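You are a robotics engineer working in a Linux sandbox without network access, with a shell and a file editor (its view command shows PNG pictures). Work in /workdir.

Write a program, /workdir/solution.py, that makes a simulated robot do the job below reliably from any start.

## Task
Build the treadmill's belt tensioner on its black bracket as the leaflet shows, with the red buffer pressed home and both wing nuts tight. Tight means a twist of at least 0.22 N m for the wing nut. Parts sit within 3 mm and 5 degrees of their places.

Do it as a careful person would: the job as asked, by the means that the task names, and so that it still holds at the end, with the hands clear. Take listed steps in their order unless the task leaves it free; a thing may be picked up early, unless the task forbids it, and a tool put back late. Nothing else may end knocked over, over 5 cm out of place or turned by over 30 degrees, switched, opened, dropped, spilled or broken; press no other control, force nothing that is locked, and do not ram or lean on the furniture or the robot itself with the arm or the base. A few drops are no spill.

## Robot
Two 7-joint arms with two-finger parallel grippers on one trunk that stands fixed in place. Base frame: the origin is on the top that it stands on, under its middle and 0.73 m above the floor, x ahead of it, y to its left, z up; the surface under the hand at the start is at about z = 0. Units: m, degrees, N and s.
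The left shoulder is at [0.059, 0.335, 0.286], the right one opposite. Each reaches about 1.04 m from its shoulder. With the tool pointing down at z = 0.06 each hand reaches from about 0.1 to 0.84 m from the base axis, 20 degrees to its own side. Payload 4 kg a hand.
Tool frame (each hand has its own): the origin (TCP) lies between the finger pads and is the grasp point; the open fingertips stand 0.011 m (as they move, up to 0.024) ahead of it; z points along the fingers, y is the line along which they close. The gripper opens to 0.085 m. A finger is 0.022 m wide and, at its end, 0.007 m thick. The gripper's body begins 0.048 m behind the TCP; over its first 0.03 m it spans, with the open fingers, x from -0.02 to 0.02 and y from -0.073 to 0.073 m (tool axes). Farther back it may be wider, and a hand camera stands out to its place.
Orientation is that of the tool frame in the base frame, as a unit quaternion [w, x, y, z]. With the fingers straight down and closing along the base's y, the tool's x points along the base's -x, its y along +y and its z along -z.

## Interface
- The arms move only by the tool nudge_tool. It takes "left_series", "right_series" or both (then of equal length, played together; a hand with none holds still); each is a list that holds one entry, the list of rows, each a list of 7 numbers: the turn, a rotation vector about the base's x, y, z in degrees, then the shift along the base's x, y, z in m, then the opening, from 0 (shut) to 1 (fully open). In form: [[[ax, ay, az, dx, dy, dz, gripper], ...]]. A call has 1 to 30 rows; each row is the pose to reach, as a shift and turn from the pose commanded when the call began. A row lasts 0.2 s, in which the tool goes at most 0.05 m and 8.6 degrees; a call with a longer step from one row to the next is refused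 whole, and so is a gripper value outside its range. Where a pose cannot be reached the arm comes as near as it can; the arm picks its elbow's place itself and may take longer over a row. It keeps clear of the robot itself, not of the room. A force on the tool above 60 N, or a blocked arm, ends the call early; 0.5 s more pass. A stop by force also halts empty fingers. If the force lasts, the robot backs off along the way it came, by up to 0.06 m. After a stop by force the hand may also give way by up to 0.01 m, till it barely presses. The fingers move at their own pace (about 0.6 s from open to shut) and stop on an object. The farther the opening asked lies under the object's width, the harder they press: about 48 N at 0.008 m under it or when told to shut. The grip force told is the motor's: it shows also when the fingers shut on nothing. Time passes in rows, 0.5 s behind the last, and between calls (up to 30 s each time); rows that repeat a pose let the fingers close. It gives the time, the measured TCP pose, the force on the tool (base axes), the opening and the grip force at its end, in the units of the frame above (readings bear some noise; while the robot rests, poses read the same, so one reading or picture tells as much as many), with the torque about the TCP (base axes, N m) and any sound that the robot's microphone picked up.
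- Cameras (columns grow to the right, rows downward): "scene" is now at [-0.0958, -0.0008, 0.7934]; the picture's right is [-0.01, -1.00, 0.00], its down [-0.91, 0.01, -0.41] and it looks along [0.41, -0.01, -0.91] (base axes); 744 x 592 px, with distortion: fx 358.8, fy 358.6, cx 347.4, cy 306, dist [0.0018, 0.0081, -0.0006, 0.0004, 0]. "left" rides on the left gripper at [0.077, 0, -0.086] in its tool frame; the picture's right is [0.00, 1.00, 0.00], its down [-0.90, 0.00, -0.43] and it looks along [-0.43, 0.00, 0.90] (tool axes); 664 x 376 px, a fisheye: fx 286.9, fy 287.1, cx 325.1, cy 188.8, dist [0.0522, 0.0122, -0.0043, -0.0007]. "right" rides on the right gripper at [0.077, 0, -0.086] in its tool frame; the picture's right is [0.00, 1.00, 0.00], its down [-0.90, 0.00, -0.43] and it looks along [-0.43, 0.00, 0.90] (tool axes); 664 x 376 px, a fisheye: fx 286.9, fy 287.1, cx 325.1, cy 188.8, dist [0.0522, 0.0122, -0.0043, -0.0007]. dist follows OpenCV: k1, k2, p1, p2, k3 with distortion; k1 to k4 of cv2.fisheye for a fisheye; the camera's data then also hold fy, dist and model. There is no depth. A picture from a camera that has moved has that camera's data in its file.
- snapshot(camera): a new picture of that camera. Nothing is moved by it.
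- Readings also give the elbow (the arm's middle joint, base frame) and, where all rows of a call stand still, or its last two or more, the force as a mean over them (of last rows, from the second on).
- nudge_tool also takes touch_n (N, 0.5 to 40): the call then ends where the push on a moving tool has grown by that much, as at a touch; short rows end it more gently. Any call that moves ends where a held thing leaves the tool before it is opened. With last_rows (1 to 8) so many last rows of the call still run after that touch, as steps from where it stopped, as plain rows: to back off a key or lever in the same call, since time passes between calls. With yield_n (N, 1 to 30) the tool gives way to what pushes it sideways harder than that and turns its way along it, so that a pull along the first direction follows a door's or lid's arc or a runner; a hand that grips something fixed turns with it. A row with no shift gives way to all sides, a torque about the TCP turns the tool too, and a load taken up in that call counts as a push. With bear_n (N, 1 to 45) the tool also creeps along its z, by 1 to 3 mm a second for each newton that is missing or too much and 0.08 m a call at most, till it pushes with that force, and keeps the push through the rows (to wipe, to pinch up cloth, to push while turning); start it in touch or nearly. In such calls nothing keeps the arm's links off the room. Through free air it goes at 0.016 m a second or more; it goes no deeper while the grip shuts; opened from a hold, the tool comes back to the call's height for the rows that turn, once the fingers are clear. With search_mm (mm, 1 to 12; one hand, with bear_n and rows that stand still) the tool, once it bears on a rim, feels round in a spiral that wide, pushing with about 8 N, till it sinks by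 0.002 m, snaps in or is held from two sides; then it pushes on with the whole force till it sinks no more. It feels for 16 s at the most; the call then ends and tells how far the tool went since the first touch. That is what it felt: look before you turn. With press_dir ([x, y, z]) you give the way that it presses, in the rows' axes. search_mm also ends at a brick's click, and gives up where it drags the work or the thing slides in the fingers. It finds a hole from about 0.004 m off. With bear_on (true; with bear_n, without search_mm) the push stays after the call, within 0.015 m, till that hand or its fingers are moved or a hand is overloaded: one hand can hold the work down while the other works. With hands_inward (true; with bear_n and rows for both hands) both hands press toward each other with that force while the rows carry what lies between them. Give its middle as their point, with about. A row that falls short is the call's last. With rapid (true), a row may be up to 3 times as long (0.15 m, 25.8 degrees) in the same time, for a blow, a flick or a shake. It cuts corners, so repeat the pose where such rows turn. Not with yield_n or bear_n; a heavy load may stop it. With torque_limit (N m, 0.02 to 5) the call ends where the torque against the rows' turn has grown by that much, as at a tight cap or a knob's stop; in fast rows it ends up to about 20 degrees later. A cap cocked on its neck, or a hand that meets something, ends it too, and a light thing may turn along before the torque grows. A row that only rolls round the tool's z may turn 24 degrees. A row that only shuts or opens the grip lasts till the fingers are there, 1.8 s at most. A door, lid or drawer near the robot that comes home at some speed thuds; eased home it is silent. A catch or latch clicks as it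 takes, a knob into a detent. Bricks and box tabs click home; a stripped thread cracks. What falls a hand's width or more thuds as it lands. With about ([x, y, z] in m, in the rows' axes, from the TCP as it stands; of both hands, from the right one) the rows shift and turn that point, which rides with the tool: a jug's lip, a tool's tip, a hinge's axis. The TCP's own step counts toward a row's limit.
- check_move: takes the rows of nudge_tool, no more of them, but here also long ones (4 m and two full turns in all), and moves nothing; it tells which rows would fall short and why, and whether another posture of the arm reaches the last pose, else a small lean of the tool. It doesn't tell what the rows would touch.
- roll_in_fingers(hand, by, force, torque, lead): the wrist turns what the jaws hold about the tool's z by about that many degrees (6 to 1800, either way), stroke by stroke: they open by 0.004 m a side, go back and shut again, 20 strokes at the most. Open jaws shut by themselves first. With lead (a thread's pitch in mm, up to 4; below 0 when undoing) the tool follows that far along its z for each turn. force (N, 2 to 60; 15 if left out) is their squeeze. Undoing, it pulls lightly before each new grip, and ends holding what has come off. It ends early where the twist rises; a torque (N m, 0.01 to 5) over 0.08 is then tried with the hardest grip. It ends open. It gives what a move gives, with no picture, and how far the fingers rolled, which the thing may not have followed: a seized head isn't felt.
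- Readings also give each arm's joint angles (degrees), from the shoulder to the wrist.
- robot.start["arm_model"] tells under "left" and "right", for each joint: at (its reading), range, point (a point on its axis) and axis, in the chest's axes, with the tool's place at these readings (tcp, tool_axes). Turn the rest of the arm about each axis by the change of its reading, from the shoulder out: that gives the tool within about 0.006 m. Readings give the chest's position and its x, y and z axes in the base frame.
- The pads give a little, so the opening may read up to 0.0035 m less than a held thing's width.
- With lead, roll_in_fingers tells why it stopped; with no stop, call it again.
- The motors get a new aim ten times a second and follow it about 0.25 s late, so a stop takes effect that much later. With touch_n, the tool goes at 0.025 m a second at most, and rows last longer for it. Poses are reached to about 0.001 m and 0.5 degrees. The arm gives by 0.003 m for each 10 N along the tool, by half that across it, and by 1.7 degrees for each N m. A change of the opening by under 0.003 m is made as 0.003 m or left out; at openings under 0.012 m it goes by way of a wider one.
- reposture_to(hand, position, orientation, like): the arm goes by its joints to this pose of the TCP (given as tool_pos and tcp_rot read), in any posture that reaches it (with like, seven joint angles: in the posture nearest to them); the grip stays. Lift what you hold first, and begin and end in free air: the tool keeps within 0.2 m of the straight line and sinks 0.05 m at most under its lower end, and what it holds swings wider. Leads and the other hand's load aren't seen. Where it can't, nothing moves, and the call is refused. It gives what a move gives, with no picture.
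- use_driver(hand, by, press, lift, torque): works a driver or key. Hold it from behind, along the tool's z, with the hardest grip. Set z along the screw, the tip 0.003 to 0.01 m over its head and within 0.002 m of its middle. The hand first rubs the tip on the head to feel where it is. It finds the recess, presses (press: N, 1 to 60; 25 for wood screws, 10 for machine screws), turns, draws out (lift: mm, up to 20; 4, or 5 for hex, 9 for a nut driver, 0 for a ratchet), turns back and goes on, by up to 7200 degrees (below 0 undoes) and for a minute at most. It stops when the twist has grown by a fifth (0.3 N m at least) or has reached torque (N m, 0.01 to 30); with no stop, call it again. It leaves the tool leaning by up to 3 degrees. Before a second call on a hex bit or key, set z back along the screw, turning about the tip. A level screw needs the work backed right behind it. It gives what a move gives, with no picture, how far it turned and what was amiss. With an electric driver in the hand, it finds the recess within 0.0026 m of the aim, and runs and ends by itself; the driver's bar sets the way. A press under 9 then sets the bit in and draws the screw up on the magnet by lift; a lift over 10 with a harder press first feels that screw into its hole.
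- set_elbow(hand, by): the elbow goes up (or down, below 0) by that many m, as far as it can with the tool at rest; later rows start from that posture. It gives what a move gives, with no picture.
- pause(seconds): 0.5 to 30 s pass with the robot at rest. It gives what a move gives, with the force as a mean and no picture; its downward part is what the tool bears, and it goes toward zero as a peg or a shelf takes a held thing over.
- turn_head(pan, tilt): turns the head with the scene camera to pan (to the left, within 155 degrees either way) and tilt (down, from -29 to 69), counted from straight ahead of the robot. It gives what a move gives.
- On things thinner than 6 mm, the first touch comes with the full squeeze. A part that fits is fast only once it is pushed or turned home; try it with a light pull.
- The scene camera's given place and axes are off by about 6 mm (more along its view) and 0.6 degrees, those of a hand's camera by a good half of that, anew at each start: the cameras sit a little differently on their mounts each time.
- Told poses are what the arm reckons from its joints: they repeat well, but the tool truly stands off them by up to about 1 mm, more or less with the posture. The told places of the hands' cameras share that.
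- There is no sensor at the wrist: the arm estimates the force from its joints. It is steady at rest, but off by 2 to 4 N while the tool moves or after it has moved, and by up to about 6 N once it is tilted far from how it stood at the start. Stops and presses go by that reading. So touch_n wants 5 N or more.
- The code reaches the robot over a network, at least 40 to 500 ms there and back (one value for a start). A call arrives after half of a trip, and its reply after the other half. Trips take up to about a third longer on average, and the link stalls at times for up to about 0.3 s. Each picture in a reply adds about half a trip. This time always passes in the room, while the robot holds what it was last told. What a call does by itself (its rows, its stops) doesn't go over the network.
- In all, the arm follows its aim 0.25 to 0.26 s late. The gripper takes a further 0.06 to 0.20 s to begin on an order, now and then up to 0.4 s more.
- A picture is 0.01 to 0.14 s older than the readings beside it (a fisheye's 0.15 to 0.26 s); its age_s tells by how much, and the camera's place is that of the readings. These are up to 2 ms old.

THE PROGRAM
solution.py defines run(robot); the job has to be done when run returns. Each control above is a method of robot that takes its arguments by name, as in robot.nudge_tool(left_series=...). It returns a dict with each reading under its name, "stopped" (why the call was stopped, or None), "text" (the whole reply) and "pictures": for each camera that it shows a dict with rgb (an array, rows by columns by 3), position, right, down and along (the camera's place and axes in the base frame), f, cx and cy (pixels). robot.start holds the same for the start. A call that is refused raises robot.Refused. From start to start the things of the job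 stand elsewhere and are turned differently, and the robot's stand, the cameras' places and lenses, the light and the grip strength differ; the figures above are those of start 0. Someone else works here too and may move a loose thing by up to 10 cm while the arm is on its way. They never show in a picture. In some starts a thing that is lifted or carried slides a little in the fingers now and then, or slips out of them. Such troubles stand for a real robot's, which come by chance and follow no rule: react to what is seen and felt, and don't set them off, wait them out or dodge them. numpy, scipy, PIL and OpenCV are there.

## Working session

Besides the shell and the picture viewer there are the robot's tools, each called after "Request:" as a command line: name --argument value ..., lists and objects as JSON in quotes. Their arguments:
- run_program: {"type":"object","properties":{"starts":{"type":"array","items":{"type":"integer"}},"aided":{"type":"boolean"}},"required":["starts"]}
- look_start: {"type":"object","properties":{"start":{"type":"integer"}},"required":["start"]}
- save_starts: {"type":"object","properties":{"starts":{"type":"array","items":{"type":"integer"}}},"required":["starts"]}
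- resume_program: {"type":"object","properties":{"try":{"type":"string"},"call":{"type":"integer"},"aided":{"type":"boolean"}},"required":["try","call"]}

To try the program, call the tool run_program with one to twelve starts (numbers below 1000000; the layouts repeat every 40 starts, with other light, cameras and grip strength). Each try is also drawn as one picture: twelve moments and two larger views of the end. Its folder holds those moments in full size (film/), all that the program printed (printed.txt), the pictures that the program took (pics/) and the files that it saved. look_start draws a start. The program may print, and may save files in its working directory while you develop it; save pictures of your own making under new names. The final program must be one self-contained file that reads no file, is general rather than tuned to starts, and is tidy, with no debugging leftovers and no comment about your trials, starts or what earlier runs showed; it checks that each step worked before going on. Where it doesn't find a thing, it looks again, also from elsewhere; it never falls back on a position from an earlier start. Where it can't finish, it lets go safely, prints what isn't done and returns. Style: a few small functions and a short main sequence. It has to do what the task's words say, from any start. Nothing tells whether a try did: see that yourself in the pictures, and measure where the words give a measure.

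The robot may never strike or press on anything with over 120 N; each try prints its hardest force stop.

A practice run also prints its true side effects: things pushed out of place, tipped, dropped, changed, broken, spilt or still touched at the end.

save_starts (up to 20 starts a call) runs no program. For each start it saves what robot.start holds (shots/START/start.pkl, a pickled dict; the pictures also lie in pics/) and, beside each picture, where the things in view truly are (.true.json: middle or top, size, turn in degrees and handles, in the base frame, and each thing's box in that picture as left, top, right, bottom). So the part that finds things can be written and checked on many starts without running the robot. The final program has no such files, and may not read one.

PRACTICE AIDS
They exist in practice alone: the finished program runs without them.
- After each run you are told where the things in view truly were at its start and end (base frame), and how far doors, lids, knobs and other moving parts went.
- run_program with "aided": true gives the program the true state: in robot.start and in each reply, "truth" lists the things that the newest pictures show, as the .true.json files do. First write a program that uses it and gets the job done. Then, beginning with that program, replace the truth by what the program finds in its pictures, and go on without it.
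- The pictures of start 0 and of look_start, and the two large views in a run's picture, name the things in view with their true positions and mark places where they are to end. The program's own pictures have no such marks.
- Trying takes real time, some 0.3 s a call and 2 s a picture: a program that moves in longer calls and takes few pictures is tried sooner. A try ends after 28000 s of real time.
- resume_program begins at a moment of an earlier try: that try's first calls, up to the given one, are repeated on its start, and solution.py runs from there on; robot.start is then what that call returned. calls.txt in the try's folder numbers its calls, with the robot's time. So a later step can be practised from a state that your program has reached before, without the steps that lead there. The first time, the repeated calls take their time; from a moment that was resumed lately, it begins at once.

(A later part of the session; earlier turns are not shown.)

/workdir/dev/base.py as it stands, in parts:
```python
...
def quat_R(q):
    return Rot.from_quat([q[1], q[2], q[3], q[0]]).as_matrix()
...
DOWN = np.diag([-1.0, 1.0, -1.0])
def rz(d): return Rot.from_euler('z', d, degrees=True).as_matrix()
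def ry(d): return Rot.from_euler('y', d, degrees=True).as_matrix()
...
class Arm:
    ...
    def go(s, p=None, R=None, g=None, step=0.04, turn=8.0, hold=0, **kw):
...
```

Request:
run_program --starts '[0]'

```text
start 0: the program ran to its end; ended at 105 s after 93 calls; force stops 0; side effects: none; picture: runs/004_start0/film.png
truly, at the start (base frame, m): pivot bush middle [0.118, -0.052, 0.011], turned 95.0 degrees; swing arm middle [0.28, 0.28, 0.049], turned 178.0 degrees; thick washer middle [0.38, 0.2, 0.019], turned -90.0 degrees; axle spacer middle [0.126, 0.046, 0.006], turned -29.0 degrees; ball bearing middle [0.22, -0.17, 0.022], turned -90.0 degrees; idler pulley middle [0.3, -0.12, 0.023], turned -90.0 degrees; ball bearing middle [0.385, -0.17, 0.022], turned -90.0 degrees; thick washer middle [0.38, -0.095, 0.019], turned -90.0 degrees; belt guide middle [0.341, -0.321, 0.031], turned 66.0 degrees; stop buffer middle [0.096, 0.175, 0.012], turned 145.0 degrees; wing nut middle [0.458, 0.134, 0.017], turned -39.0 degrees; wing nut middle [0.447, -0.165, 0.017], turned 4.0 degrees; tensioner leaflet middle [0.6, 0.25, 0.133], turned -90.0 degrees; peg tin middle [0.61, -0.16, 0.02], turned -90.0 degrees; peg middle [0.59, -0.25, 0.008], turned -6.0 degrees; tensioner parts board middle [0.335, 0.05, 0.011], turned -90.0 degrees
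truly, at the end (base frame, m): pivot bush middle [0.118, -0.052, 0.011], turned 95.0 degrees; swing arm middle [0.28, 0.28, 0.049], turned 178.0 degrees; thick washer middle [0.38, 0.2, 0.019], turned -90.0 degrees; axle spacer middle [0.126, 0.046, 0.006], turned -29.0 degrees; ball bearing middle [0.22, -0.17, 0.022], turned -90.0 degrees; idler pulley middle [0.3, -0.12, 0.023], turned -90.0 degrees; ball bearing middle [0.385, -0.17, 0.022], turned -90.0 degrees; thick washer middle [0.38, -0.095, 0.019], turned -90.0 degrees; belt guide middle [0.341, -0.321, 0.031], turned 66.0 degrees; stop buffer middle [0.096, 0.175, 0.012], turned 145.0 degrees; wing nut middle [0.458, 0.134, 0.017], turned -39.0 degrees; wing nut middle [0.447, -0.165, 0.017], turned 4.0 degrees; tensioner leaflet middle [0.6, 0.25, 0.133], turned -90.0 degrees; tensioner parts board middle [0.335, 0.05, 0.011], turned -90.0 degrees; tensioner bracket middle [0.25, 0.05, 0.035], turned -90.0 degrees; teal t-shirt middle [0.532, -0.628, 0.022], its own corners (two of the hem, then the upper outer ends) [[0.574, -0.648, 0.001], [0.539, -0.614, 0.022], [0.616, -0.695, 0.003], [0.564, -0.554, 0.001]], the middle of its top edge [0.432, -0.706, 0.004], 24% lying open
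```

```bash
cd /workdir; ls runs/004_start0; python3 -c "
import cv2, pickle, numpy as np
L=pickle.load(open('runs/004_start0/log.pkl','rb'))
print(len(L), L[0][2].keys())
ims=[l[2]['pictures']['left']['rgb'][:,:,::-1] for l in L]
def up(im,x0,y0,x1,y1,s): return cv2.resize(im[y0:y1,x0:x1],None,fx=s,fy=s,interpolation=cv2.INTER_CUBIC)
cv2.imwrite('/tmp/a.png', np.vstack([np.hstack([up(ims[i],130,70,530,300,2) for i in r]) for r in ((0,2),(5,8),(7,11))]))
"
```

```text
calls.txt
film
film.png
log.pkl
pics
printed.txt
solution.py
23 dict_keys(['stopped', 'text', 'taken', 'pictures'])
```

View /tmp/a.png

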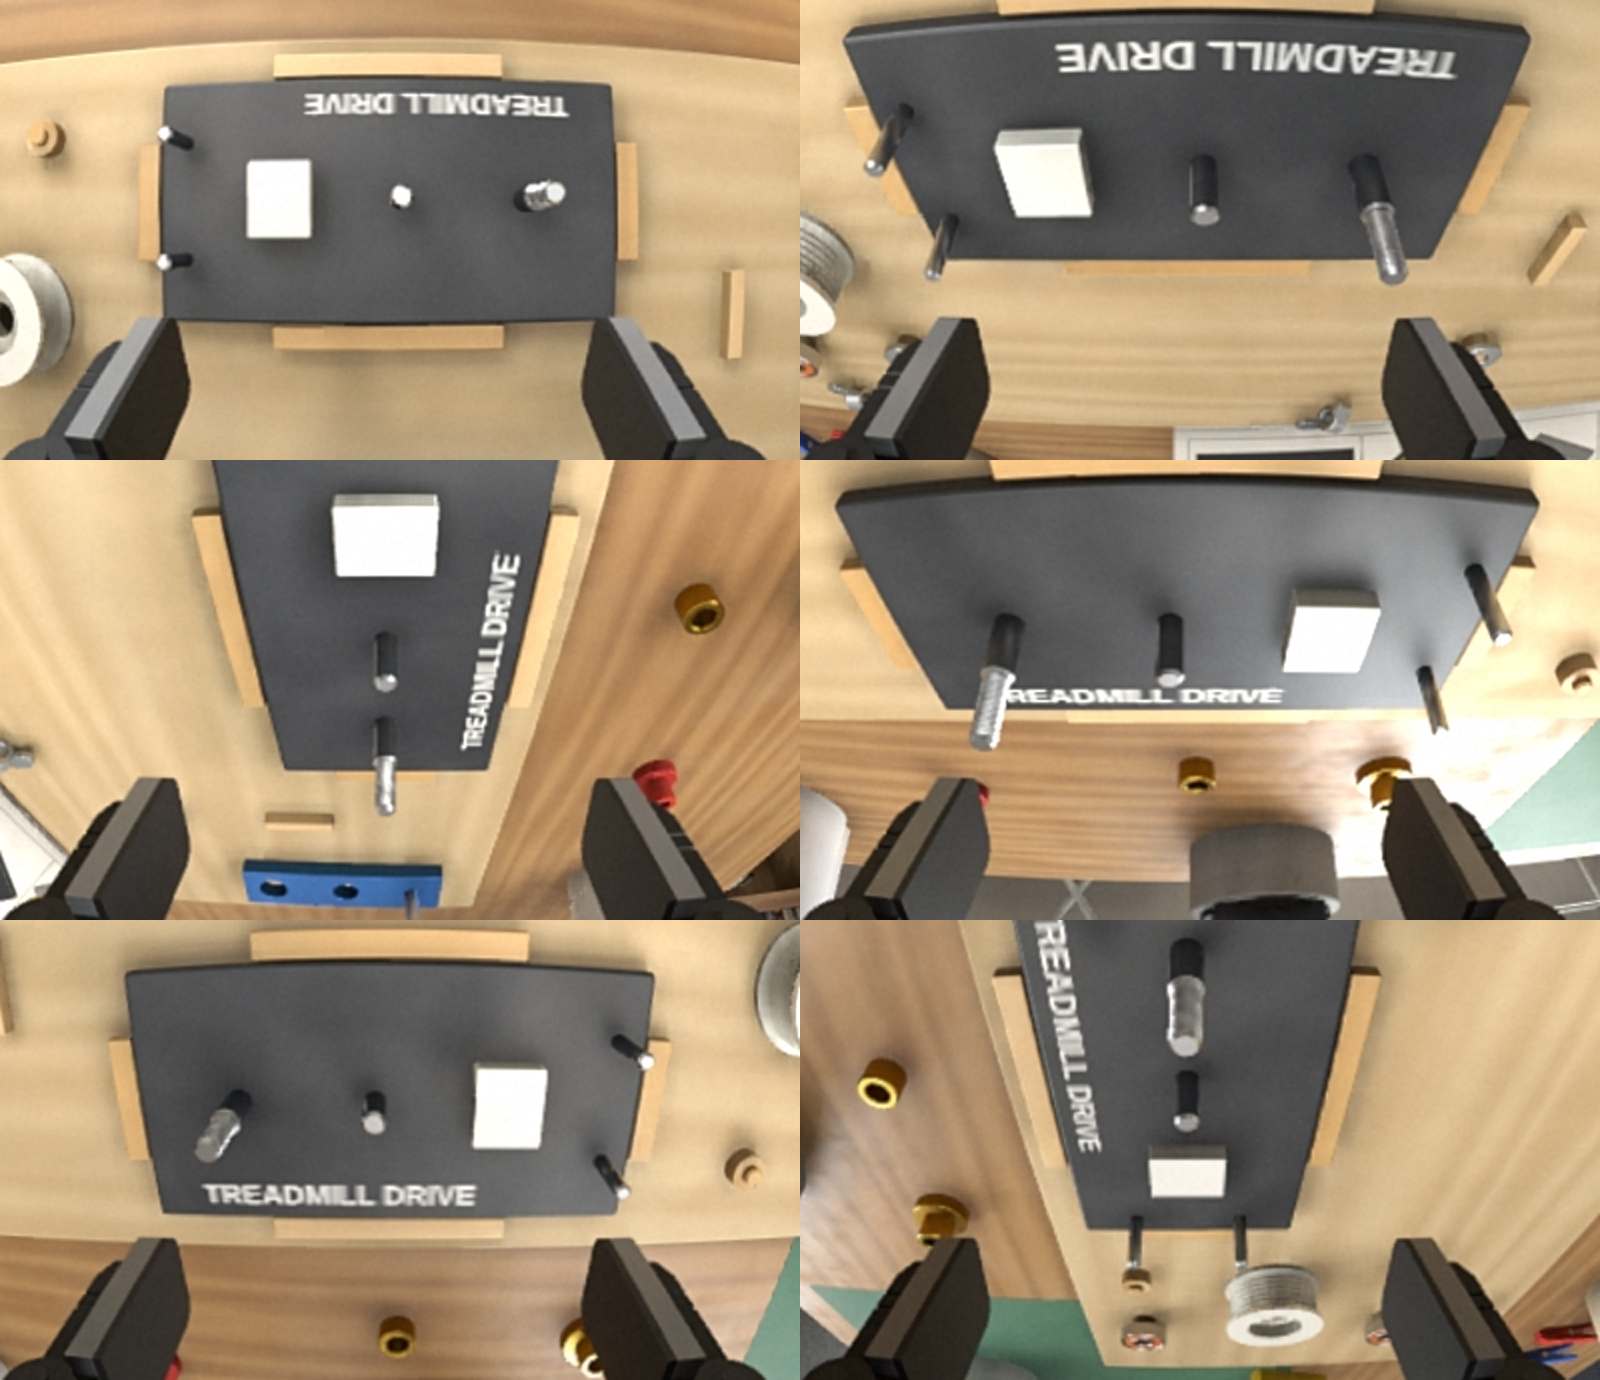

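```bash
cd /workdir; python3 -c "
import cv2, pickle, numpy as np
L=pickle.load(open('runs/004_start0/log.pkl','rb'))
ims=[l[2]['pictures']['left']['rgb'][:,:,::-1] for l in L]
def up(im,x0,y0,x1,y1,s): return cv2.resize(im[y0:y1,x0:x1],None,fx=s,fy=s,interpolation=cv2.INTER_CUBIC)
a=np.hstack([up(ims[i],275,135,375,215,4) for i in (14,15,16)])
b=np.hstack([up(ims[i],275,135,375,215,4) for i in (17,18,19)])
c=np.hstack([up(ims[i],205,75,445,275,2.5) for i in (20,22)])
cv2.imwrite('/tmp/a.png', np.vstack([a,b,c]))
"
```

```text
(no output)
```

View /tmp/a.png

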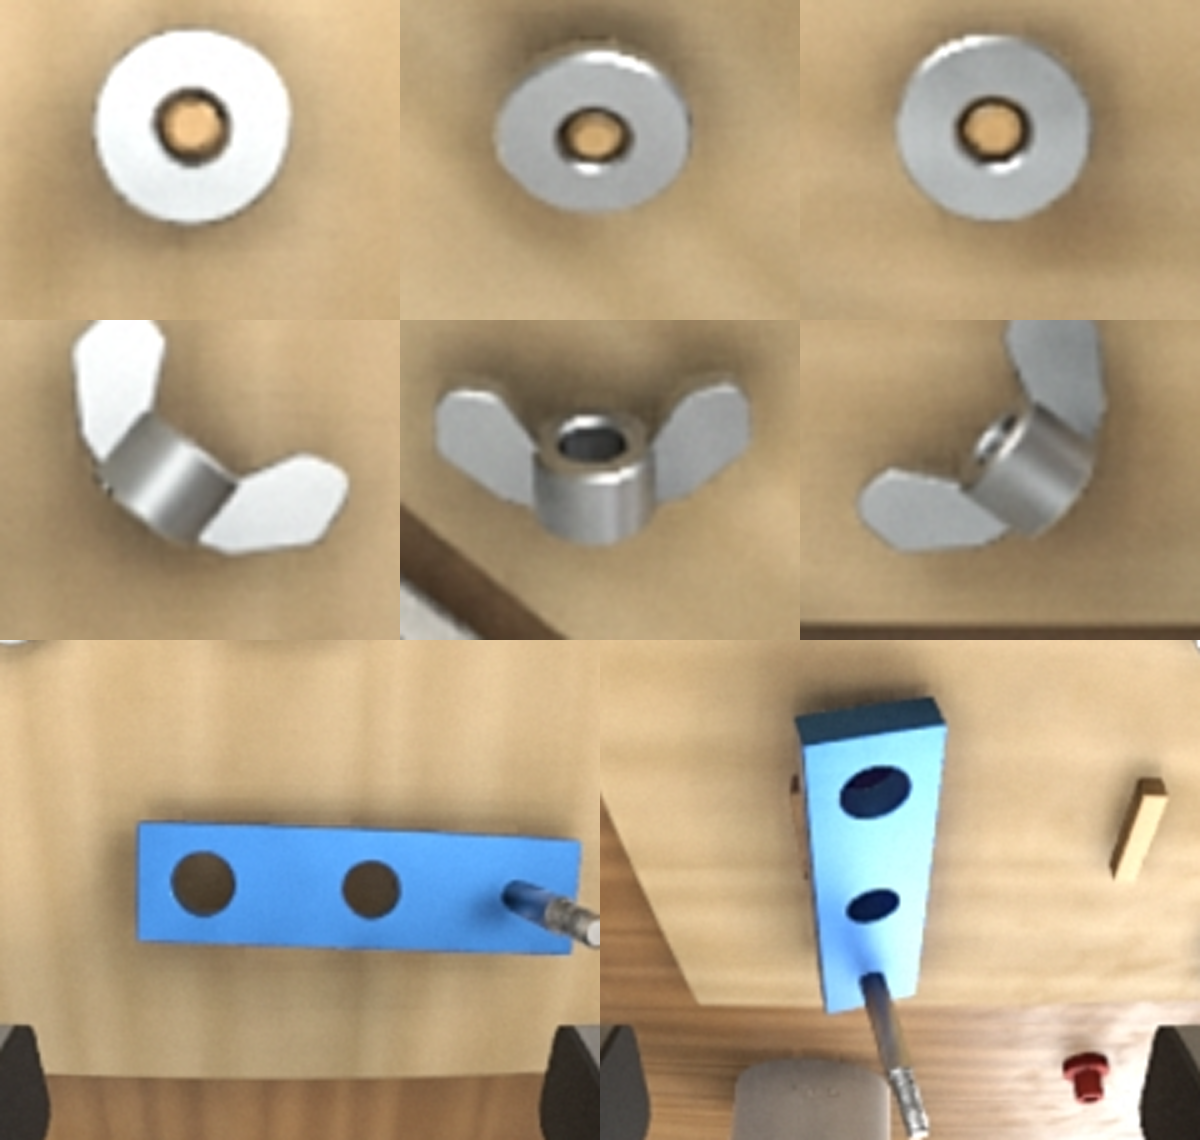

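```bash
cd /workdir; cat dev/base.py > solution.py; cat >> solution.py <<'EOF'
CAM = np.array([0.077, 0, -0.086]); ALONG = np.array([-0.43, 0, 0.903])
def sync(A, o):
    A.p = np.array(o[A.n + '_tool_pos']); A.R = quat_R(o[A.n + '_tcp_rot'])
def look(robot, A, target, yaw, tilt, dist):
    R = rz(yaw) @ ry(-tilt) @ DOWN
    d = R @ (ry(3) @ ALONG)
    p = np.array(target) - d * dist - R @ CAM
    if A.p[2] < 0.12: A.go(np.r_[A.p[:2], 0.12])
    o = A.go(np.r_[p[:2], max(p[2], 0.12)], R)
    if p[2] < 0.12: o = A.go(p, R)
    err = np.linalg.norm(np.array(o[A.n + '_tool_pos']) - p)
    if err > 0.003 or o['stopped']:
        print('short', target, yaw, tilt, err, o['stopped'], o['text'][:150])
        sync(A, o)
    s = robot.snapshot(camera=A.n)
    LOG.append((A.n, target, {k: v for k, v in s.items()}, o))
LOG = []
def run(robot):
    L = Arm(robot, 'left'); Rr = Arm(robot, 'right')
    Rr.go([0.40, -0.55, 0.30])
    for tgt in ([0.12, 0.47, 0.03], [0.1, 0.2, 0.03], [0.1, 0.0, 0.03], [0.1, -0.46, 0.03]):
        d = np.array(tgt) - L.p
        o = robot.check_move(left_series=[[[0, 0, 0, d[0], d[1], 0, 1], [0, 0, 0, *d, 1]]])
        print({k: v for k, v in o.items() if k != 'truth'})
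    b = [0.25, 0.05, 0.03]
    for yaw, tilt, dist in ((0, -25, .22), (0, 25, .17), (90, 0, .2), (180, 0, .2), (180, 30, .17), (270, 0, .2), (180, -20, .2)):
        look(robot, L, b, yaw, tilt, dist)
    for t, z in (([0.122, 0.01, 0.011], .14), ([0.243, -0.11, 0.015], .14), ([0.22, -0.17, 0.022], .14), ([0.099, -0.138, 0.02], .16), ([0.133, -0.242, 0.009], .18)):
        for yaw, tilt in ((180, -15), (180, 25), (130, 20)):
            look(robot, L, t, yaw, tilt, z)
    for yaw, tilt in ((180, -15), (180, 25), (90, 20)):
        look(robot, L, [0.37, 0.095, 0.019], yaw - (0 if yaw == 90 else 130), tilt, .14)
    Rr.go([0.40, -0.55, 0.30])
    L.go([0.40, 0.0, 0.15], rz(90) @ DOWN)
    L.go([0.32, 0.0, 0.15]); 
    L.go([0.34, 0.0, 0.06])
    for g in (1.0, 0.85, 0.65, 0.47, 0.3, 0.0):
        L.go([0.34, 0.0, 0.04], g=g, hold=4)
        s = robot.snapshot(camera='left'); LOG.append(('left', g, s, L.last))
        o = L.go([0.34, 0.0, 0.012], step=0.001, touch_n=5)
        o2 = robot.pause(seconds=0.5)
        print(g, o['stopped'], o2['left_finger_gap'], o2['left_tool_pos'], o2['left_contact_force'], o2['left_wrist_torque'])
    print(o['text'][:300])
    L.go([0.34, 0.0, 0.1])
    pickle.dump(LOG, open('log.pkl', 'wb'))
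EOF
```

```text
(no output)
```

Request:
run_program --starts '[2]'

```text
start 2: the program ran to its end; ended at 146 s after 123 calls; force stops 0; side effects: none; picture: runs/005_start2/film.png
truly, at the start (base frame, m): pivot bush middle [0.122, 0.01, 0.011], turned -103.0 degrees; swing arm middle [0.302, 0.349, 0.046], turned -144.0 degrees; thick washer middle [0.38, 0.2, 0.019], turned -90.0 degrees; axle spacer middle [0.243, -0.11, 0.015], turned -101.0 degrees; ball bearing middle [0.22, -0.17, 0.022], turned -90.0 degrees; idler pulley middle [0.099, -0.138, 0.014], turned 43.0 degrees; ball bearing middle [0.385, -0.17, 0.022], turned -90.0 degrees; thick washer middle [0.38, -0.095, 0.019], turned -90.0 degrees; belt guide middle [0.133, -0.242, 0.009], turned 35.0 degrees; stop buffer middle [0.171, 0.284, 0.016], turned -107.0 degrees; wing nut middle [0.37, 0.095, 0.019], turned -90.0 degrees; wing nut middle [0.419, -0.023, 0.017], turned 178.0 degrees; tensioner leaflet middle [0.6, 0.25, 0.133], turned -90.0 degrees; peg tin middle [0.61, -0.16, 0.02], turned -90.0 degrees; peg middle [0.59, -0.25, 0.008], turned -6.0 degrees; tensioner parts board middle [0.335, 0.05, 0.011], turned -90.0 degrees
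truly, at the end (base frame, m): pivot bush middle [0.122, 0.01, 0.011], turned -103.0 degrees; swing arm middle [0.302, 0.349, 0.046], turned -144.0 degrees; thick washer middle [0.38, 0.2, 0.019], turned -90.0 degrees; axle spacer middle [0.261, -0.2, 0.015], turned -103.0 degrees; ball bearing middle [0.22, -0.17, 0.022], turned -90.0 degrees; idler pulley middle [0.099, -0.138, 0.014], turned 43.0 degrees; ball bearing middle [0.385, -0.17, 0.022], turned -90.0 degrees; thick washer middle [0.38, -0.095, 0.019], turned -90.0 degrees; belt guide middle [0.133, -0.242, 0.009], turned 35.0 degrees; stop buffer middle [0.171, 0.284, 0.016], turned -108.0 degrees; wing nut middle [0.37, 0.095, 0.019], turned -90.0 degrees; wing nut middle [0.417, -0.023, 0.017], turned 178.0 degrees; tensioner parts board middle [0.335, 0.05, 0.011], turned -90.0 degrees; tensioner bracket middle [0.25, 0.05, 0.035], turned -90.0 degrees; teal t-shirt middle [0.532, -0.628, 0.022], its own corners (two of the hem, then the upper outer ends) [[0.574, -0.648, 0.001], [0.539, -0.614, 0.022], [0.616, -0.695, 0.003], [0.564, -0.554, 0.001]], the middle of its top edge [0.432, -0.706, 0.004], 24% lying open; peg tin middle [0.61, -0.16, 0.02], turned -90.0 degrees
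t_tool_pos: [0.0883, 0.0102, 0.0537]
left_tcp_rot: [-0.002, 0.991, -0.002, 0.131]
left_contact_force: [-2.2, -1.0, -1.7]
left_wrist_tor
short [0.133, -0.242, 0.009] 180 -15 0.03510999739387434 None clock: 83.8
left_tool_pos: [0.1038, -0.2069, 0.0852]
left_tcp_rot: [-0.025, 0.988, -0.151, 0.028]
left_contact_force: [-1.9, -1.5, -3.2]
left_wrist_to
short [0.133, -0.242, 0.009] 180 25 0.06289156719278925 None clock: 86.5
left_tool_pos: [0.1058, -0.2093, 0.0855]
left_tcp_rot: [-0.023, 0.989, -0.147, 0.021]
left_contact_force: [-1.5, 0.1, -2.1]
left_wrist_tor
short [0.133, -0.242, 0.009] 130 20 0.06294398366809913 None clock: 89.3
left_tool_pos: [0.1054, -0.2088, 0.0874]
left_tcp_rot: [-0.023, 0.989, -0.146, 0.021]
left_contact_force: [0.1, -1.3, -1.1]
left_wrist_tor
1.0 stopped in row 16 (left hand): the force on the tool changed by as much as was asked; the commanded pose now lies on the row's line, as far along as the tool got 0.0853 [0.3406, 0.0009, 0.0276] [-2.8, -0.4, -0.3] [0.08, -0.22, -0.09]
0.85 stopped in row 11 (left hand): the force on the tool changed by as much as was asked; the commanded pose now lies on the row's line, as far along as the tool got 0.0724 [0.3401, -0.0004, 0.0323] [-1.0, 0.3, -1.3] [0.11, -0.11, -0.05]
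0.65 stopped in row 10 (left hand): the force on the tool changed by as much as was asked; the commanded pose now lies on the row's line, as far along as the tool got 0.0555 [0.3399, -0.0005, 0.0347] [-1.3, -0.4, -1.0] [0.12, -0.02, 0.04]
0.47 stopped in row 10 (left hand): the force on the tool changed by as much as was asked; the commanded pose now lies on the row's line, as far along as the tool got 0.0404 [0.3405, 0.0001, 0.0314] [-1.8, -0.5, -0.4] [0.02, -0.23, -0.19]
0.3 stopped in row 11 (left hand): the force on the tool changed by as much as was asked; the commanded pose now lies on the row's line, as far along as the tool got 0.0256 [0.3394, 0.0006, 0.0328] [-1.8, -0.9, -2.1] [0.15, -0.13, 0.0]
0.0 stopped in row 11 (left hand): the force on the tool changed by as much as was asked; the commanded pose now lies on the row's line, as far along as the tool got 0.0 [0.3401, -0.0009, 0.0326] [-1.8, 0.6, -0.9] [-0.1, -0.32, -0.01]
clock: 143.9
left_tool_pos: [0.34, -0.0008, 0.0326]
left_tcp_rot: [0.0, -0.707, 0.708, 0.002]
left_contact_force: [-1.8, 1.1, -0.7]
left_wrist_torque: [-0.11, -0.3, 0.0]
left_finger_gap: 0.0
left_finger_force: 33.9
left_joint angles: [30.0, 44.1, -29.5, 107.6, 34.2, 37.6, 9.7]
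left_elbow: [0.3149, 0
```

```bash
cd /workdir; grep -v "^left_\|^right_" runs/005_start2/printed.txt | cut -c1-700 | head -24; python3 -c "
import cv2, pickle, numpy as np
L=pickle.load(open('runs/005_start2/log.pkl','rb'))
ims=[l[2]['pictures']['left']['rgb'][:,:,::-1] for l in L]
print(len(ims))
def up(im,x0,y0,x1,y1,s): return cv2.resize(im[y0:y1,x0:x1],None,fx=s,fy=s,interpolation=cv2.INTER_AREA if s<1 else cv2.INTER_CUBIC)
rows=[np.hstack([up(ims[i],0,0,664,376,0.6) for i in range(k,k+3)]) for k in (7,10,13,16,19,22)]
cv2.imwrite('/tmp/a.png', np.vstack(rows))
"
```

```text
{'stopped': None, 'text': 'left hand would fall short: row 2 (row 2: joint 4 at its end (1 is at the shoulder); short by 0.128 m and 0.0 degrees; no clear posture reaches the last pose from here; it does with the tool turned by [-15.0, 0.0, 0.0] degrees about the base axes)', 'left hand would fall short': 'row 2 (row 2: joint 4 at its end (1 is at the shoulder); short by 0.128 m and 0.0 degrees; no clear posture reaches the last pose from here; it does with the tool turned by [-15.0, 0.0, 0.0] degrees about the base axes)', 'pictures': {}}
{'stopped': None, 'text': 'left hand would fall short: row 2 (row 2: joint 4 at its end (1 is at the shoulder); short by 0.141 m and 0.0 degrees; no clear posture reaches the last pose from here; it does with the tool turned by [0.0, 30.0, 0.0] degrees about the base axes)', 'left hand would fall short': 'row 2 (row 2: joint 4 at its end (1 is at the shoulder); short by 0.141 m and 0.0 degrees; no clear posture reaches the last pose from here; it does with the tool turned by [0.0, 30.0, 0.0] degrees about the base axes)', 'pictures': {}}
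{'stopped': None, 'text': "left hand would fall short: row 2 (row 2: the arm would meet the robot's body; short by 0.03 m and 0.0 degrees; no clear posture reaches the last pose from here; it does with the tool turned by [-11.0, 11.0, 0.0] degrees about the base axes)", 'left hand would fall short': "row 2 (row 2: the arm would meet the robot's body; short by 0.03 m and 0.0 degrees; no clear posture reaches the last pose from here; it does with the tool turned by [-11.0, 11.0, 0.0] degrees about the base axes)", 'pictures': {}}
{'stopped': None, 'text': 'left hand would fall short: row 1, 2 (row 1: joint 4, 6 at its end (1 is at the shoulder); short by 0.165 m and 0.0 degrees; no clear posture reaches the last pose from here)', 'left hand would fall short': 'row 1, 2 (row 1: joint 4, 6 at its end (1 is at the shoulder); short by 0.165 m and 0.0 degrees; no clear posture reaches the last pose from here)', 'pictures': {}}
short [0.122, 0.01, 0.011] 180 -15 0.006870070154806526 None clock: 31.9
short [0.133, -0.242, 0.009] 180 -15 0.03510999739387434 None clock: 83.8
short [0.133, -0.242, 0.009] 180 25 0.06289156719278925 None clock: 86.5
short [0.133, -0.242, 0.009] 130 20 0.06294398366809913 None clock: 89.3
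1.0 stopped in row 16 (left hand): the force on the tool changed by as much as was asked; the commanded pose now lies on the row's line, as far along as the tool got 0.0853 [0.3406, 0.0009, 0.0276] [-2.8, -0.4, -0.3] [0.08, -0.22, -0.09]
0.85 stopped in row 11 (left hand): the force on the tool changed by as much as was asked; the commanded pose now lies on the row's line, as far along as the tool got 0.0724 [0.3401, -0.0004, 0.0323] [-1.0, 0.3, -1.3] [0.11, -0.11, -0.05]
0.65 stopped in row 10 (left hand): the force on the tool changed by as much as was asked; the commanded pose now lies on the row's line, as far along as the tool got 0.0555 [0.3399, -0.0005, 0.0347] [-1.3, -0.4, -1.0] [0.12, -0.02, 0.04]
0.47 stopped in row 10 (left hand): the force on the tool changed by as much as was asked; the commanded pose now lies on the row's line, as far along as the tool got 0.0404 [0.3405, 0.0001, 0.0314] [-1.8, -0.5, -0.4] [0.02, -0.23, -0.19]
0.3 stopped in row 11 (left hand): the force on the tool changed by as much as was asked; the commanded pose now lies on the row's line, as far along as the tool got 0.0256 [0.3394, 0.0006, 0.0328] [-1.8, -0.9, -2.1] [0.15, -0.13, 0.0]
0.0 stopped in row 11 (left hand): the force on the tool changed by as much as was asked; the commanded pose now lies on the row's line, as far along as the tool got 0.0 [0.3401, -0.0009, 0.0326] [-1.8, 0.6, -0.9] [-0.1, -0.32, -0.01]
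clock: 143.9
31
```

View /tmp/a.png

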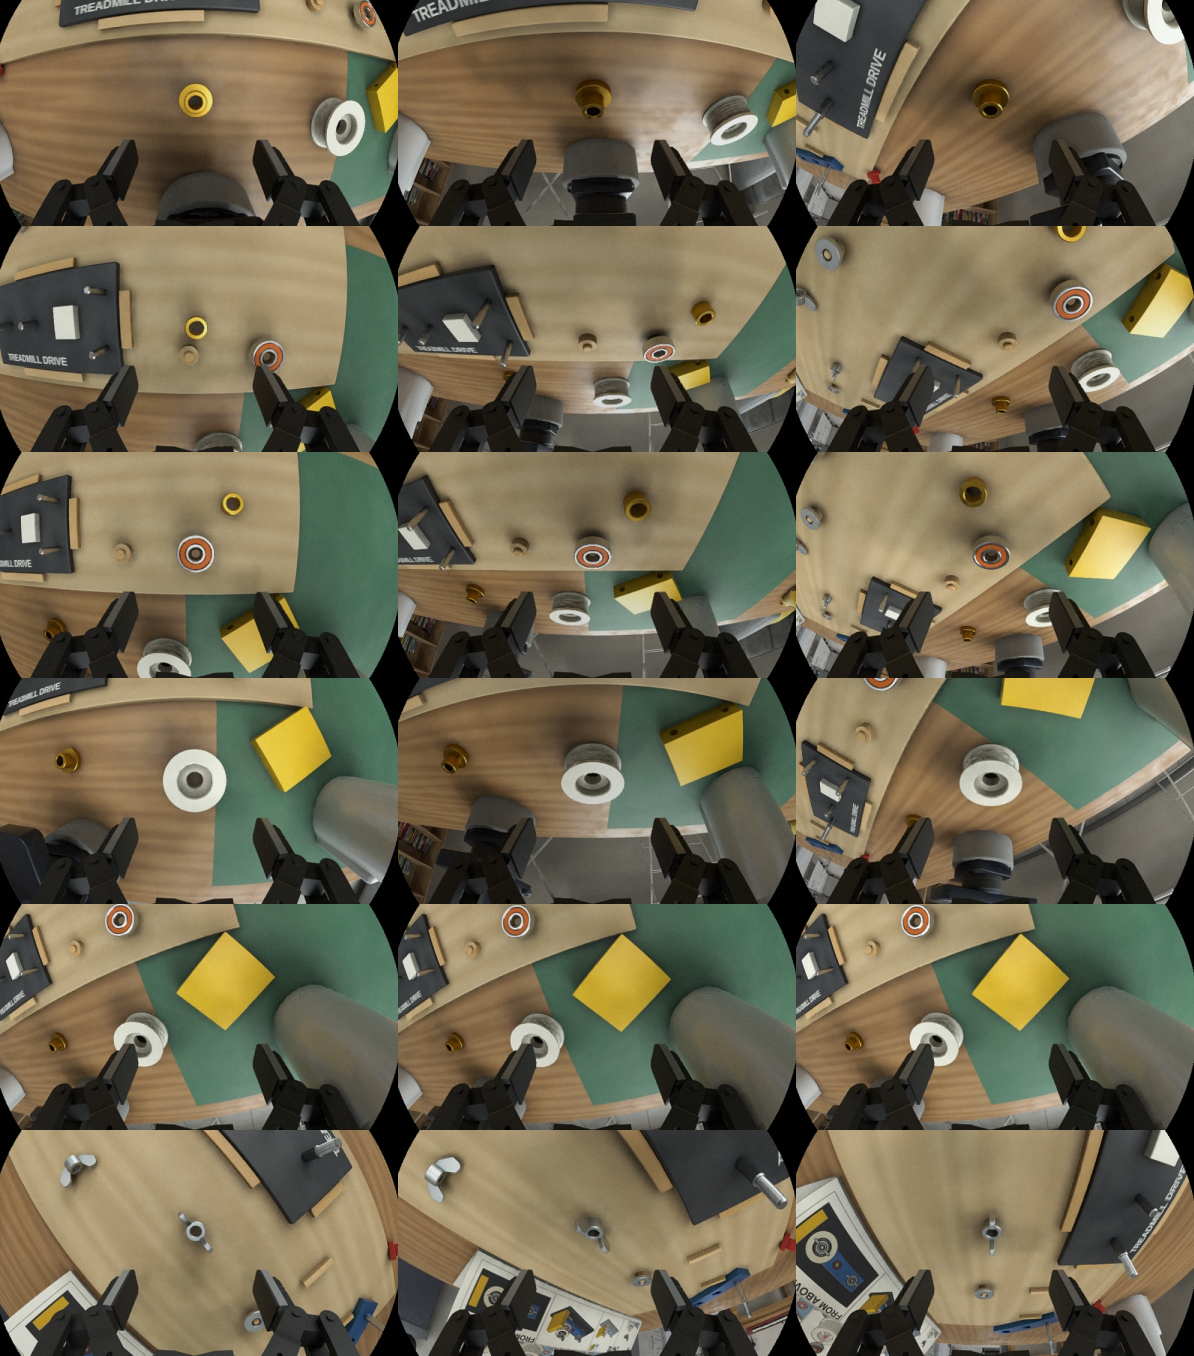

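```bash
cd /workdir; python3 -c "
import cv2, pickle, numpy as np
L=pickle.load(open('runs/005_start2/log.pkl','rb'))
ims=[l[2]['pictures']['left']['rgb'][:,:,::-1] for l in L]
def up(i,cx,cy,h=45,w=50): return cv2.resize(ims[i][cy-h:cy+h,cx-w:cx+w],(300,270),interpolation=cv2.INTER_CUBIC)
r1=np.hstack([up(7,326,168),up(8,326,168),up(9,326,168),up(10,326,180)])
r2=np.hstack([up(13,326,170),up(14,326,170),up(14,400,95),up(22,326,170)])
r3=np.hstack([up(16,326,170,68,75),up(17,326,170,68,75),up(17,510,110,81,90),up(23,326,170)])
r4=cv2.resize(np.hstack([ims[25][180:,130:530],ims[28][180:,130:530],ims[30][180:,130:530]]),(1200,196))
cv2.imwrite('/tmp/a.png', np.vstack([r1,r2,r3,r4]))
"
```

```text
(no output)
```

View /tmp/a.png

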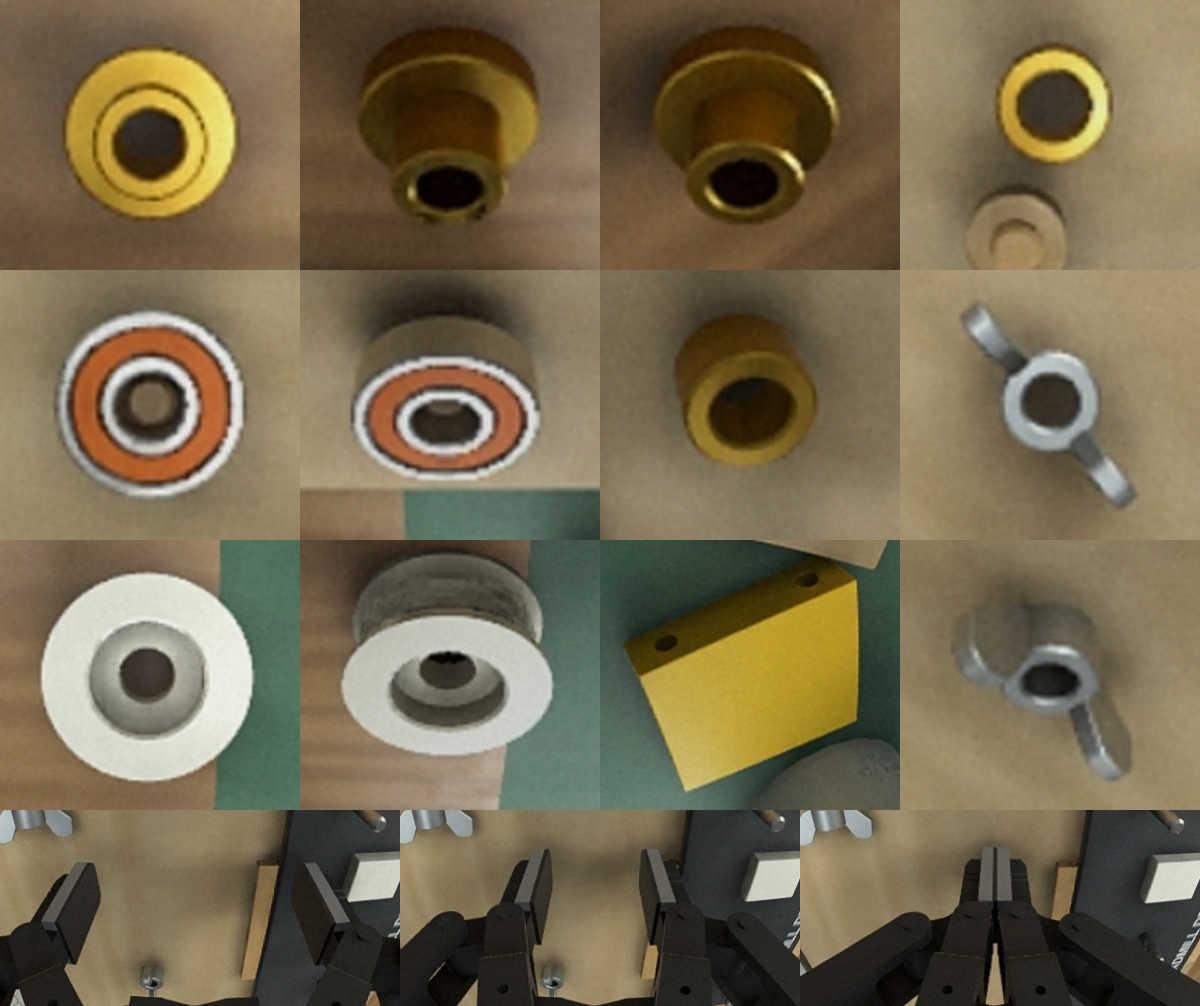

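```bash
cd /workdir
cat > dev/vis.py <<'EOF'
import numpy as np, cv2, pickle
from scipy.spatial.transform import Rotation as Rot
from scipy.ndimage import map_coordinates
from scipy.optimize import least_squares
def rv(v): return Rot.from_rotvec(v).as_matrix()
def quat_R(q): return Rot.from_quat([q[1], q[2], q[3], q[0]]).as_matrix()
class View:
    def __init__(s, pic, err=np.zeros(6), gamma=1.0):
        s.pic = pic; s.rgb = pic['rgb']
        s.img = (pic['rgb'].astype(np.float32) / 255) ** gamma
        R = np.array([pic['right'], pic['down'], pic['along']], float).T
        u, _, vt = np.linalg.svd(R); s.R0 = u @ vt; s.p0 = np.array(pic['position'], float) * 1000
        s.k = np.array(pic['dist']); s.set(err)
    def set(s, err, intr=(0,0,0)):
        s.R = s.R0 @ rv(np.radians(err[3:6])); s.p = s.p0 + s.R0 @ err[:3]
        s.f = np.array([s.pic['f'], s.pic['fy']]) + intr[0]; s.c = np.array([s.pic['cx'] + intr[1], s.pic['cy'] + intr[2]])
    def project(s, P):
        q = (P - s.p) @ s.R
        r = np.hypot(q[..., 0], q[..., 1]) + 1e-9; th = np.arctan2(r, q[..., 2]); t2 = th * th
        d = th * (1 + t2 * (s.k[0] + t2 * (s.k[1] + t2 * (s.k[2] + t2 * s.k[3]))))
        return q[..., :2] * (d / r)[..., None] * s.f + s.c
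    def ray(s, uv):
        m = (np.array(uv, float) - s.c) / s.f; d = np.linalg.norm(m, axis=-1) + 1e-12; th = d.copy()
        for _ in range(8):
            t2 = th * th; th = d / (1 + t2 * (s.k[0] + t2 * (s.k[1] + t2 * (s.k[2] + t2 * s.k[3]))))
        return np.concatenate([m * (np.sin(th) / d)[..., None], np.cos(th)[..., None]], -1) @ s.R.T
    def edges(s, P, T, w):
        uv = s.project(P); t = s.project(P + 0.2 * T) - uv; t /= np.linalg.norm(t, axis=1)[:, None] + 1e-9
        n = np.c_[-t[:, 1], t[:, 0]]
        o = np.arange(-w - 1.5, w + 1.51, 0.5)
        prof = 0
        for a in (-1, 0, 1):
            g = uv[:, None] + n[:, None] * o[None, :, None] + a * t[:, None]
            prof = prof + cv2.remap(s.img, g[..., 0].astype(np.float32), g[..., 1].astype(np.float32), cv2.INTER_CUBIC, borderMode=cv2.BORDER_REPLICATE)
        d = np.linalg.norm(prof[:, 4:] + prof[:, 3:-1] - prof[:, 1:-3] - prof[:, :-4], axis=2) / 6; o = o[2:-2]
        pk = (d[:, 1:-1] >= d[:, :-2]) & (d[:, 1:-1] >= d[:, 2:])
        sc = d[:, 1:-1] * pk * np.exp(-0.5 * (o[1:-1] / (0.6 * w)) ** 2)
        i = sc.argmax(1) + 1; j = np.arange(len(i)); a, b, c = d[j, i - 1], d[j, i], d[j, i + 1]
        off = o[i] + 0.25 * (a - c) / np.minimum(a - 2 * b + c, -1e-6)
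        ok = (sc.max(1) > 0.02) & (uv[:, 0] > 4) & (uv[:, 0] < 660) & (uv[:, 1] > 4) & (uv[:, 1] < 372)
        return uv + n * off[:, None], n, b * ok
def seg(a, b, n):
    a, b = np.array(a, float), np.array(b, float); t = (np.arange(n) + 0.5) / n
    return a + t[:, None] * (b - a), np.tile((b - a) / np.linalg.norm(b - a), (n, 1))
def circ(c, r, n):
    a = np.arange(n) * 2 * np.pi / n
    return np.array(c, float) + r * np.c_[np.cos(a), np.sin(a), 0 * a], np.c_[-np.sin(a), np.cos(a), 0 * a]
def cat(l): return np.vstack([a for a, b in l]), np.vstack([b for a, b in l])
def load(run, err=np.zeros(6), gamma=1.0):
    L = pickle.load(open(f'/workdir/runs/{run}/log.pkl', 'rb'))
    V = [View(l[2]['pictures'][l[0]], err, gamma) for l in L]
    for v, l in zip(V, L): v.tp = np.array(l[3][l[0] + '_tool_pos']) * 1000; v.tR = quat_R(l[3][l[0] + '_tcp_rot']); v.gap = l[3][l[0] + '_finger_gap'] * 1000
    return V
def fit(views, model, x0, widths, setup=None, prior=None, keep=None):
    x = np.array(x0, float)
    for w in widths:
        obs = []
        for k, v in enumerate(views):
            if setup: setup(x, v, k)
            P, T = model(x, v); q, n, s = v.edges(P, T, w)
            if keep: s = s * keep(x, v, P, q)
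            obs.append((q, n, np.minimum(s / 0.15, 1)))
        def res(x):
            r = []
            for k, (v, (q, n, s)) in enumerate(zip(views, obs)):
                if setup: setup(x, v, k)
                r.append(((v.project(model(x, v)[0]) - q) * n).sum(1) * s)
            return np.concatenate(r + ([prior(x)] if prior else []))
        x = least_squares(res, x, loss='cauchy', f_scale=max(0.3, w / 5), max_nfev=15).x
    r = res(x); ws = np.concatenate([o[2] for o in obs])
    return x, np.median(np.abs(r[:len(ws)][ws > 0.5]))
def draw(v, P, c, h, w, s):
    uv = v.project(P); c = np.round(v.project(np.array(c, float))).astype(int)
    im = cv2.getRectSubPix(v.rgb[:, :, ::-1].copy(), (2 * w + 1, 2 * h + 1), (float(c[0]), float(c[1])))
    im = cv2.resize(im, None, fx=s, fy=s, interpolation=cv2.INTER_CUBIC)
    for u in (uv - c + [w + .5, h + .5]) * s - .5: cv2.circle(im, tuple(np.round(u).astype(int)), 1, (255, 0, 255), -1)
    return im
EOF
cat > dev/cal1.py <<'EOF'
from vis import *
import sys
def nofinger(x, v, P, q): return ~((q[:, 1] > 222) & (np.abs(q[:, 0] - 325) > 80))
def model(x, v):
    bx, by, bz, yaw, L, W, px, pl, pw, ph, py = x[6:17]
    c = [[-L/2, -W/2, 0], [L/2, -W/2, 0], [L/2, W/2, 0], [-L/2, W/2, 0]]
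    d = [[px-pl/2, py-pw/2, ph], [px+pl/2, py-pw/2, ph], [px+pl/2, py+pw/2, ph], [px-pl/2, py+pw/2, ph]]
    P, T = cat([seg(c[i], c[(i+1) % 4], 30) for i in range(4)] + [seg(d[i], d[(i+1) % 4], 15) for i in range(4)])
    R = rv([0, 0, np.radians(yaw)])
    return P @ R.T + [bx, by, bz], T @ R.T
def keep(x, v, P, q):
    T = model(x, v)[1]; out = np.c_[T[:, 1], -T[:, 0], 0 * T[:, 0]]
    facing = ((v.p - P) * out).sum(1) > 0
    facing[120:] = False
    return nofinger(x, v, P, q) & ~facing
for run, n in (('004_start0', 14), ('005_start2', 7)):
  for gamma in (1.0, 2.2):
    V = load(run, gamma=gamma)[:n]
    x0 = [0]*6 + [250, 50, 15, -90, 190, 100, 40, 24, 30, 9, 0]
    x, r = fit(V, model, x0, (10, 8, 5, 3, 2), lambda x, v, k: v.set(x[:6]), keep=keep)
    print(run, gamma, np.round(x, 2), r)
    if gamma == 1.0: np.save(f'/workdir/dev/{run}.npy', x)
    xx, r = fit(V, model, np.r_[x, 0, 0, 0], (2, 2), lambda x, v, k: v.set(x[:6], x[17:20]), keep=keep)
    print('  intr', np.round(xx[:6], 2), np.round(xx[17:], 2), r)
    xx, r = fit(V, model, np.r_[x, np.zeros(3 * n)], (2, 2), lambda x, v, k: v.set(x[:6] + np.r_[v.R0.T @ x[17+3*k:20+3*k], 0, 0, 0]), prior=lambda x: 0.3 * x[17:], keep=keep)
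    print('  free', np.round(xx[:17], 2), r); 
    if gamma == 1: print(np.round(xx[17:].reshape(-1, 3).T, 2))
EOF
cd dev; time python3 cal1.py
```

```text
004_start0 1.0 [ 7.9000e-01  3.1100e+00  4.4000e+00 -1.4000e-01  2.2000e-01 -1.6000e-01
  2.5015e+02  4.9820e+01  1.5110e+01 -8.9870e+01  1.9110e+02  1.0165e+02
  4.2610e+01  2.5050e+01  3.0170e+01  9.3700e+00  1.8000e-01] 0.37490074212184077
  intr [ 0.54  3.45  8.84  2.3  -0.44 -0.11] [-23.12  -3.44 -12.06] 0.3273704747193649
  free [ 5.0000e-01  3.5600e+00  3.0000e+00 -2.0000e-02  3.0000e-01 -1.5000e-01
  2.5015e+02  4.9680e+01  1.4430e+01 -8.9850e+01  1.9354e+02  1.0290e+02
  4.2870e+01  2.5290e+01  3.0420e+01  9.6900e+00  1.3000e-01] 0.21386653467263322
[[ 0.1   0.02 -0.49 -0.14 -0.11 -0.28  0.07  0.47 -0.02  0.1   0.36 -0.04
  -0.11  0.07]
 [-0.22 -0.36  0.14 -0.06  0.34  0.64  0.03  0.08  0.2  -0.01 -0.09 -0.38
  -0.03 -0.18]
 [-0.12  0.37 -0.1  -0.02 -0.24 -0.22  0.16  0.77 -0.28  1.29  0.58 -0.73
  -0.61 -0.22]]
004_start0 2.2 [ 8.1000e-01  3.2200e+00  4.5800e+00 -1.1000e-01  2.1000e-01 -1.7000e-01
  2.5017e+02  4.9820e+01  1.5060e+01 -8.9840e+01  1.9148e+02  1.0217e+02
  4.2580e+01  2.4700e+01  2.9810e+01  9.4400e+00  1.1000e-01] 0.3798466248221649
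  intr [ 0.61  3.5  10.02  2.56 -0.06 -0.16] [-24.58  -1.64 -13.16] 0.33956033854832696
  free [ 4.3000e-01  3.8300e+00  4.1800e+00  6.0000e-02  3.3000e-01 -2.3000e-01
  2.5020e+02  4.9700e+01  1.4540e+01 -8.9720e+01  1.9286e+02  1.0276e+02
  4.2610e+01  2.4810e+01  2.9870e+01  9.7100e+00  4.0000e-02] 0.2309190530474958
005_start2 1.0 [-1.0500e+00  1.8700e+00 -2.8600e+00 -9.0000e-02  2.2000e-01 -9.5000e-01
  2.5010e+02  4.9950e+01  1.4260e+01 -8.8940e+01  1.9581e+02  1.0416e+02
  4.3360e+01  2.5430e+01  3.0570e+01  9.8400e+00  3.0000e-02] 0.3092717565590873
  intr [-1.37  2.19  0.12  1.74 -1.09 -0.84] [-15.12  -6.5   -8.84] 0.27923560928617863
  free [-9.0000e-02  8.7000e-01 -1.1400e+00 -2.8000e-01 -8.0000e-02 -3.6000e-01
  2.5029e+02  5.0090e+01  1.4010e+01 -8.9590e+01  1.9461e+02  1.0386e+02
  4.3240e+01  2.5200e+01  3.0380e+01  9.7500e+00 -8.0000e-02] 0.18451227369444714
[[-0.03 -0.02 -0.02  0.19 -0.25  0.32 -0.18]
 [-0.01 -0.38  0.12  0.2   0.    0.29 -0.24]
 [-0.4   0.46  0.11  0.47 -0.65 -0.17  0.13]]
005_start2 2.2 [-1.2500e+00  1.8100e+00 -2.2600e+00 -8.0000e-02  2.8000e-01 -9.8000e-01
  2.5019e+02  4.9960e+01  1.4180e+01 -8.8870e+01  1.9569e+02  1.0450e+02
  4.3270e+01  2.5070e+01  3.0170e+01  9.8100e+00 -1.3000e-01] 0.3223799152571992
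  intr [-1.57  1.7  -0.3   1.87 -2.02 -0.8 ] [-15.1  -11.16 -10.08] 0.29626427052657717
  free [-5.0000e-01  5.2000e-01 -1.3200e+00 -3.6000e-01  3.0000e-02 -3.9000e-01
  2.5029e+02  5.0090e+01  1.4100e+01 -8.9530e+01  1.9492e+02  1.0425e+02
  4.3360e+01  2.4880e+01  3.0100e+01  9.5000e+00 -1.4000e-01] 0.18093834336231626
real	0m18.431s
user	0m34.405s
sys	0m0.258s
```

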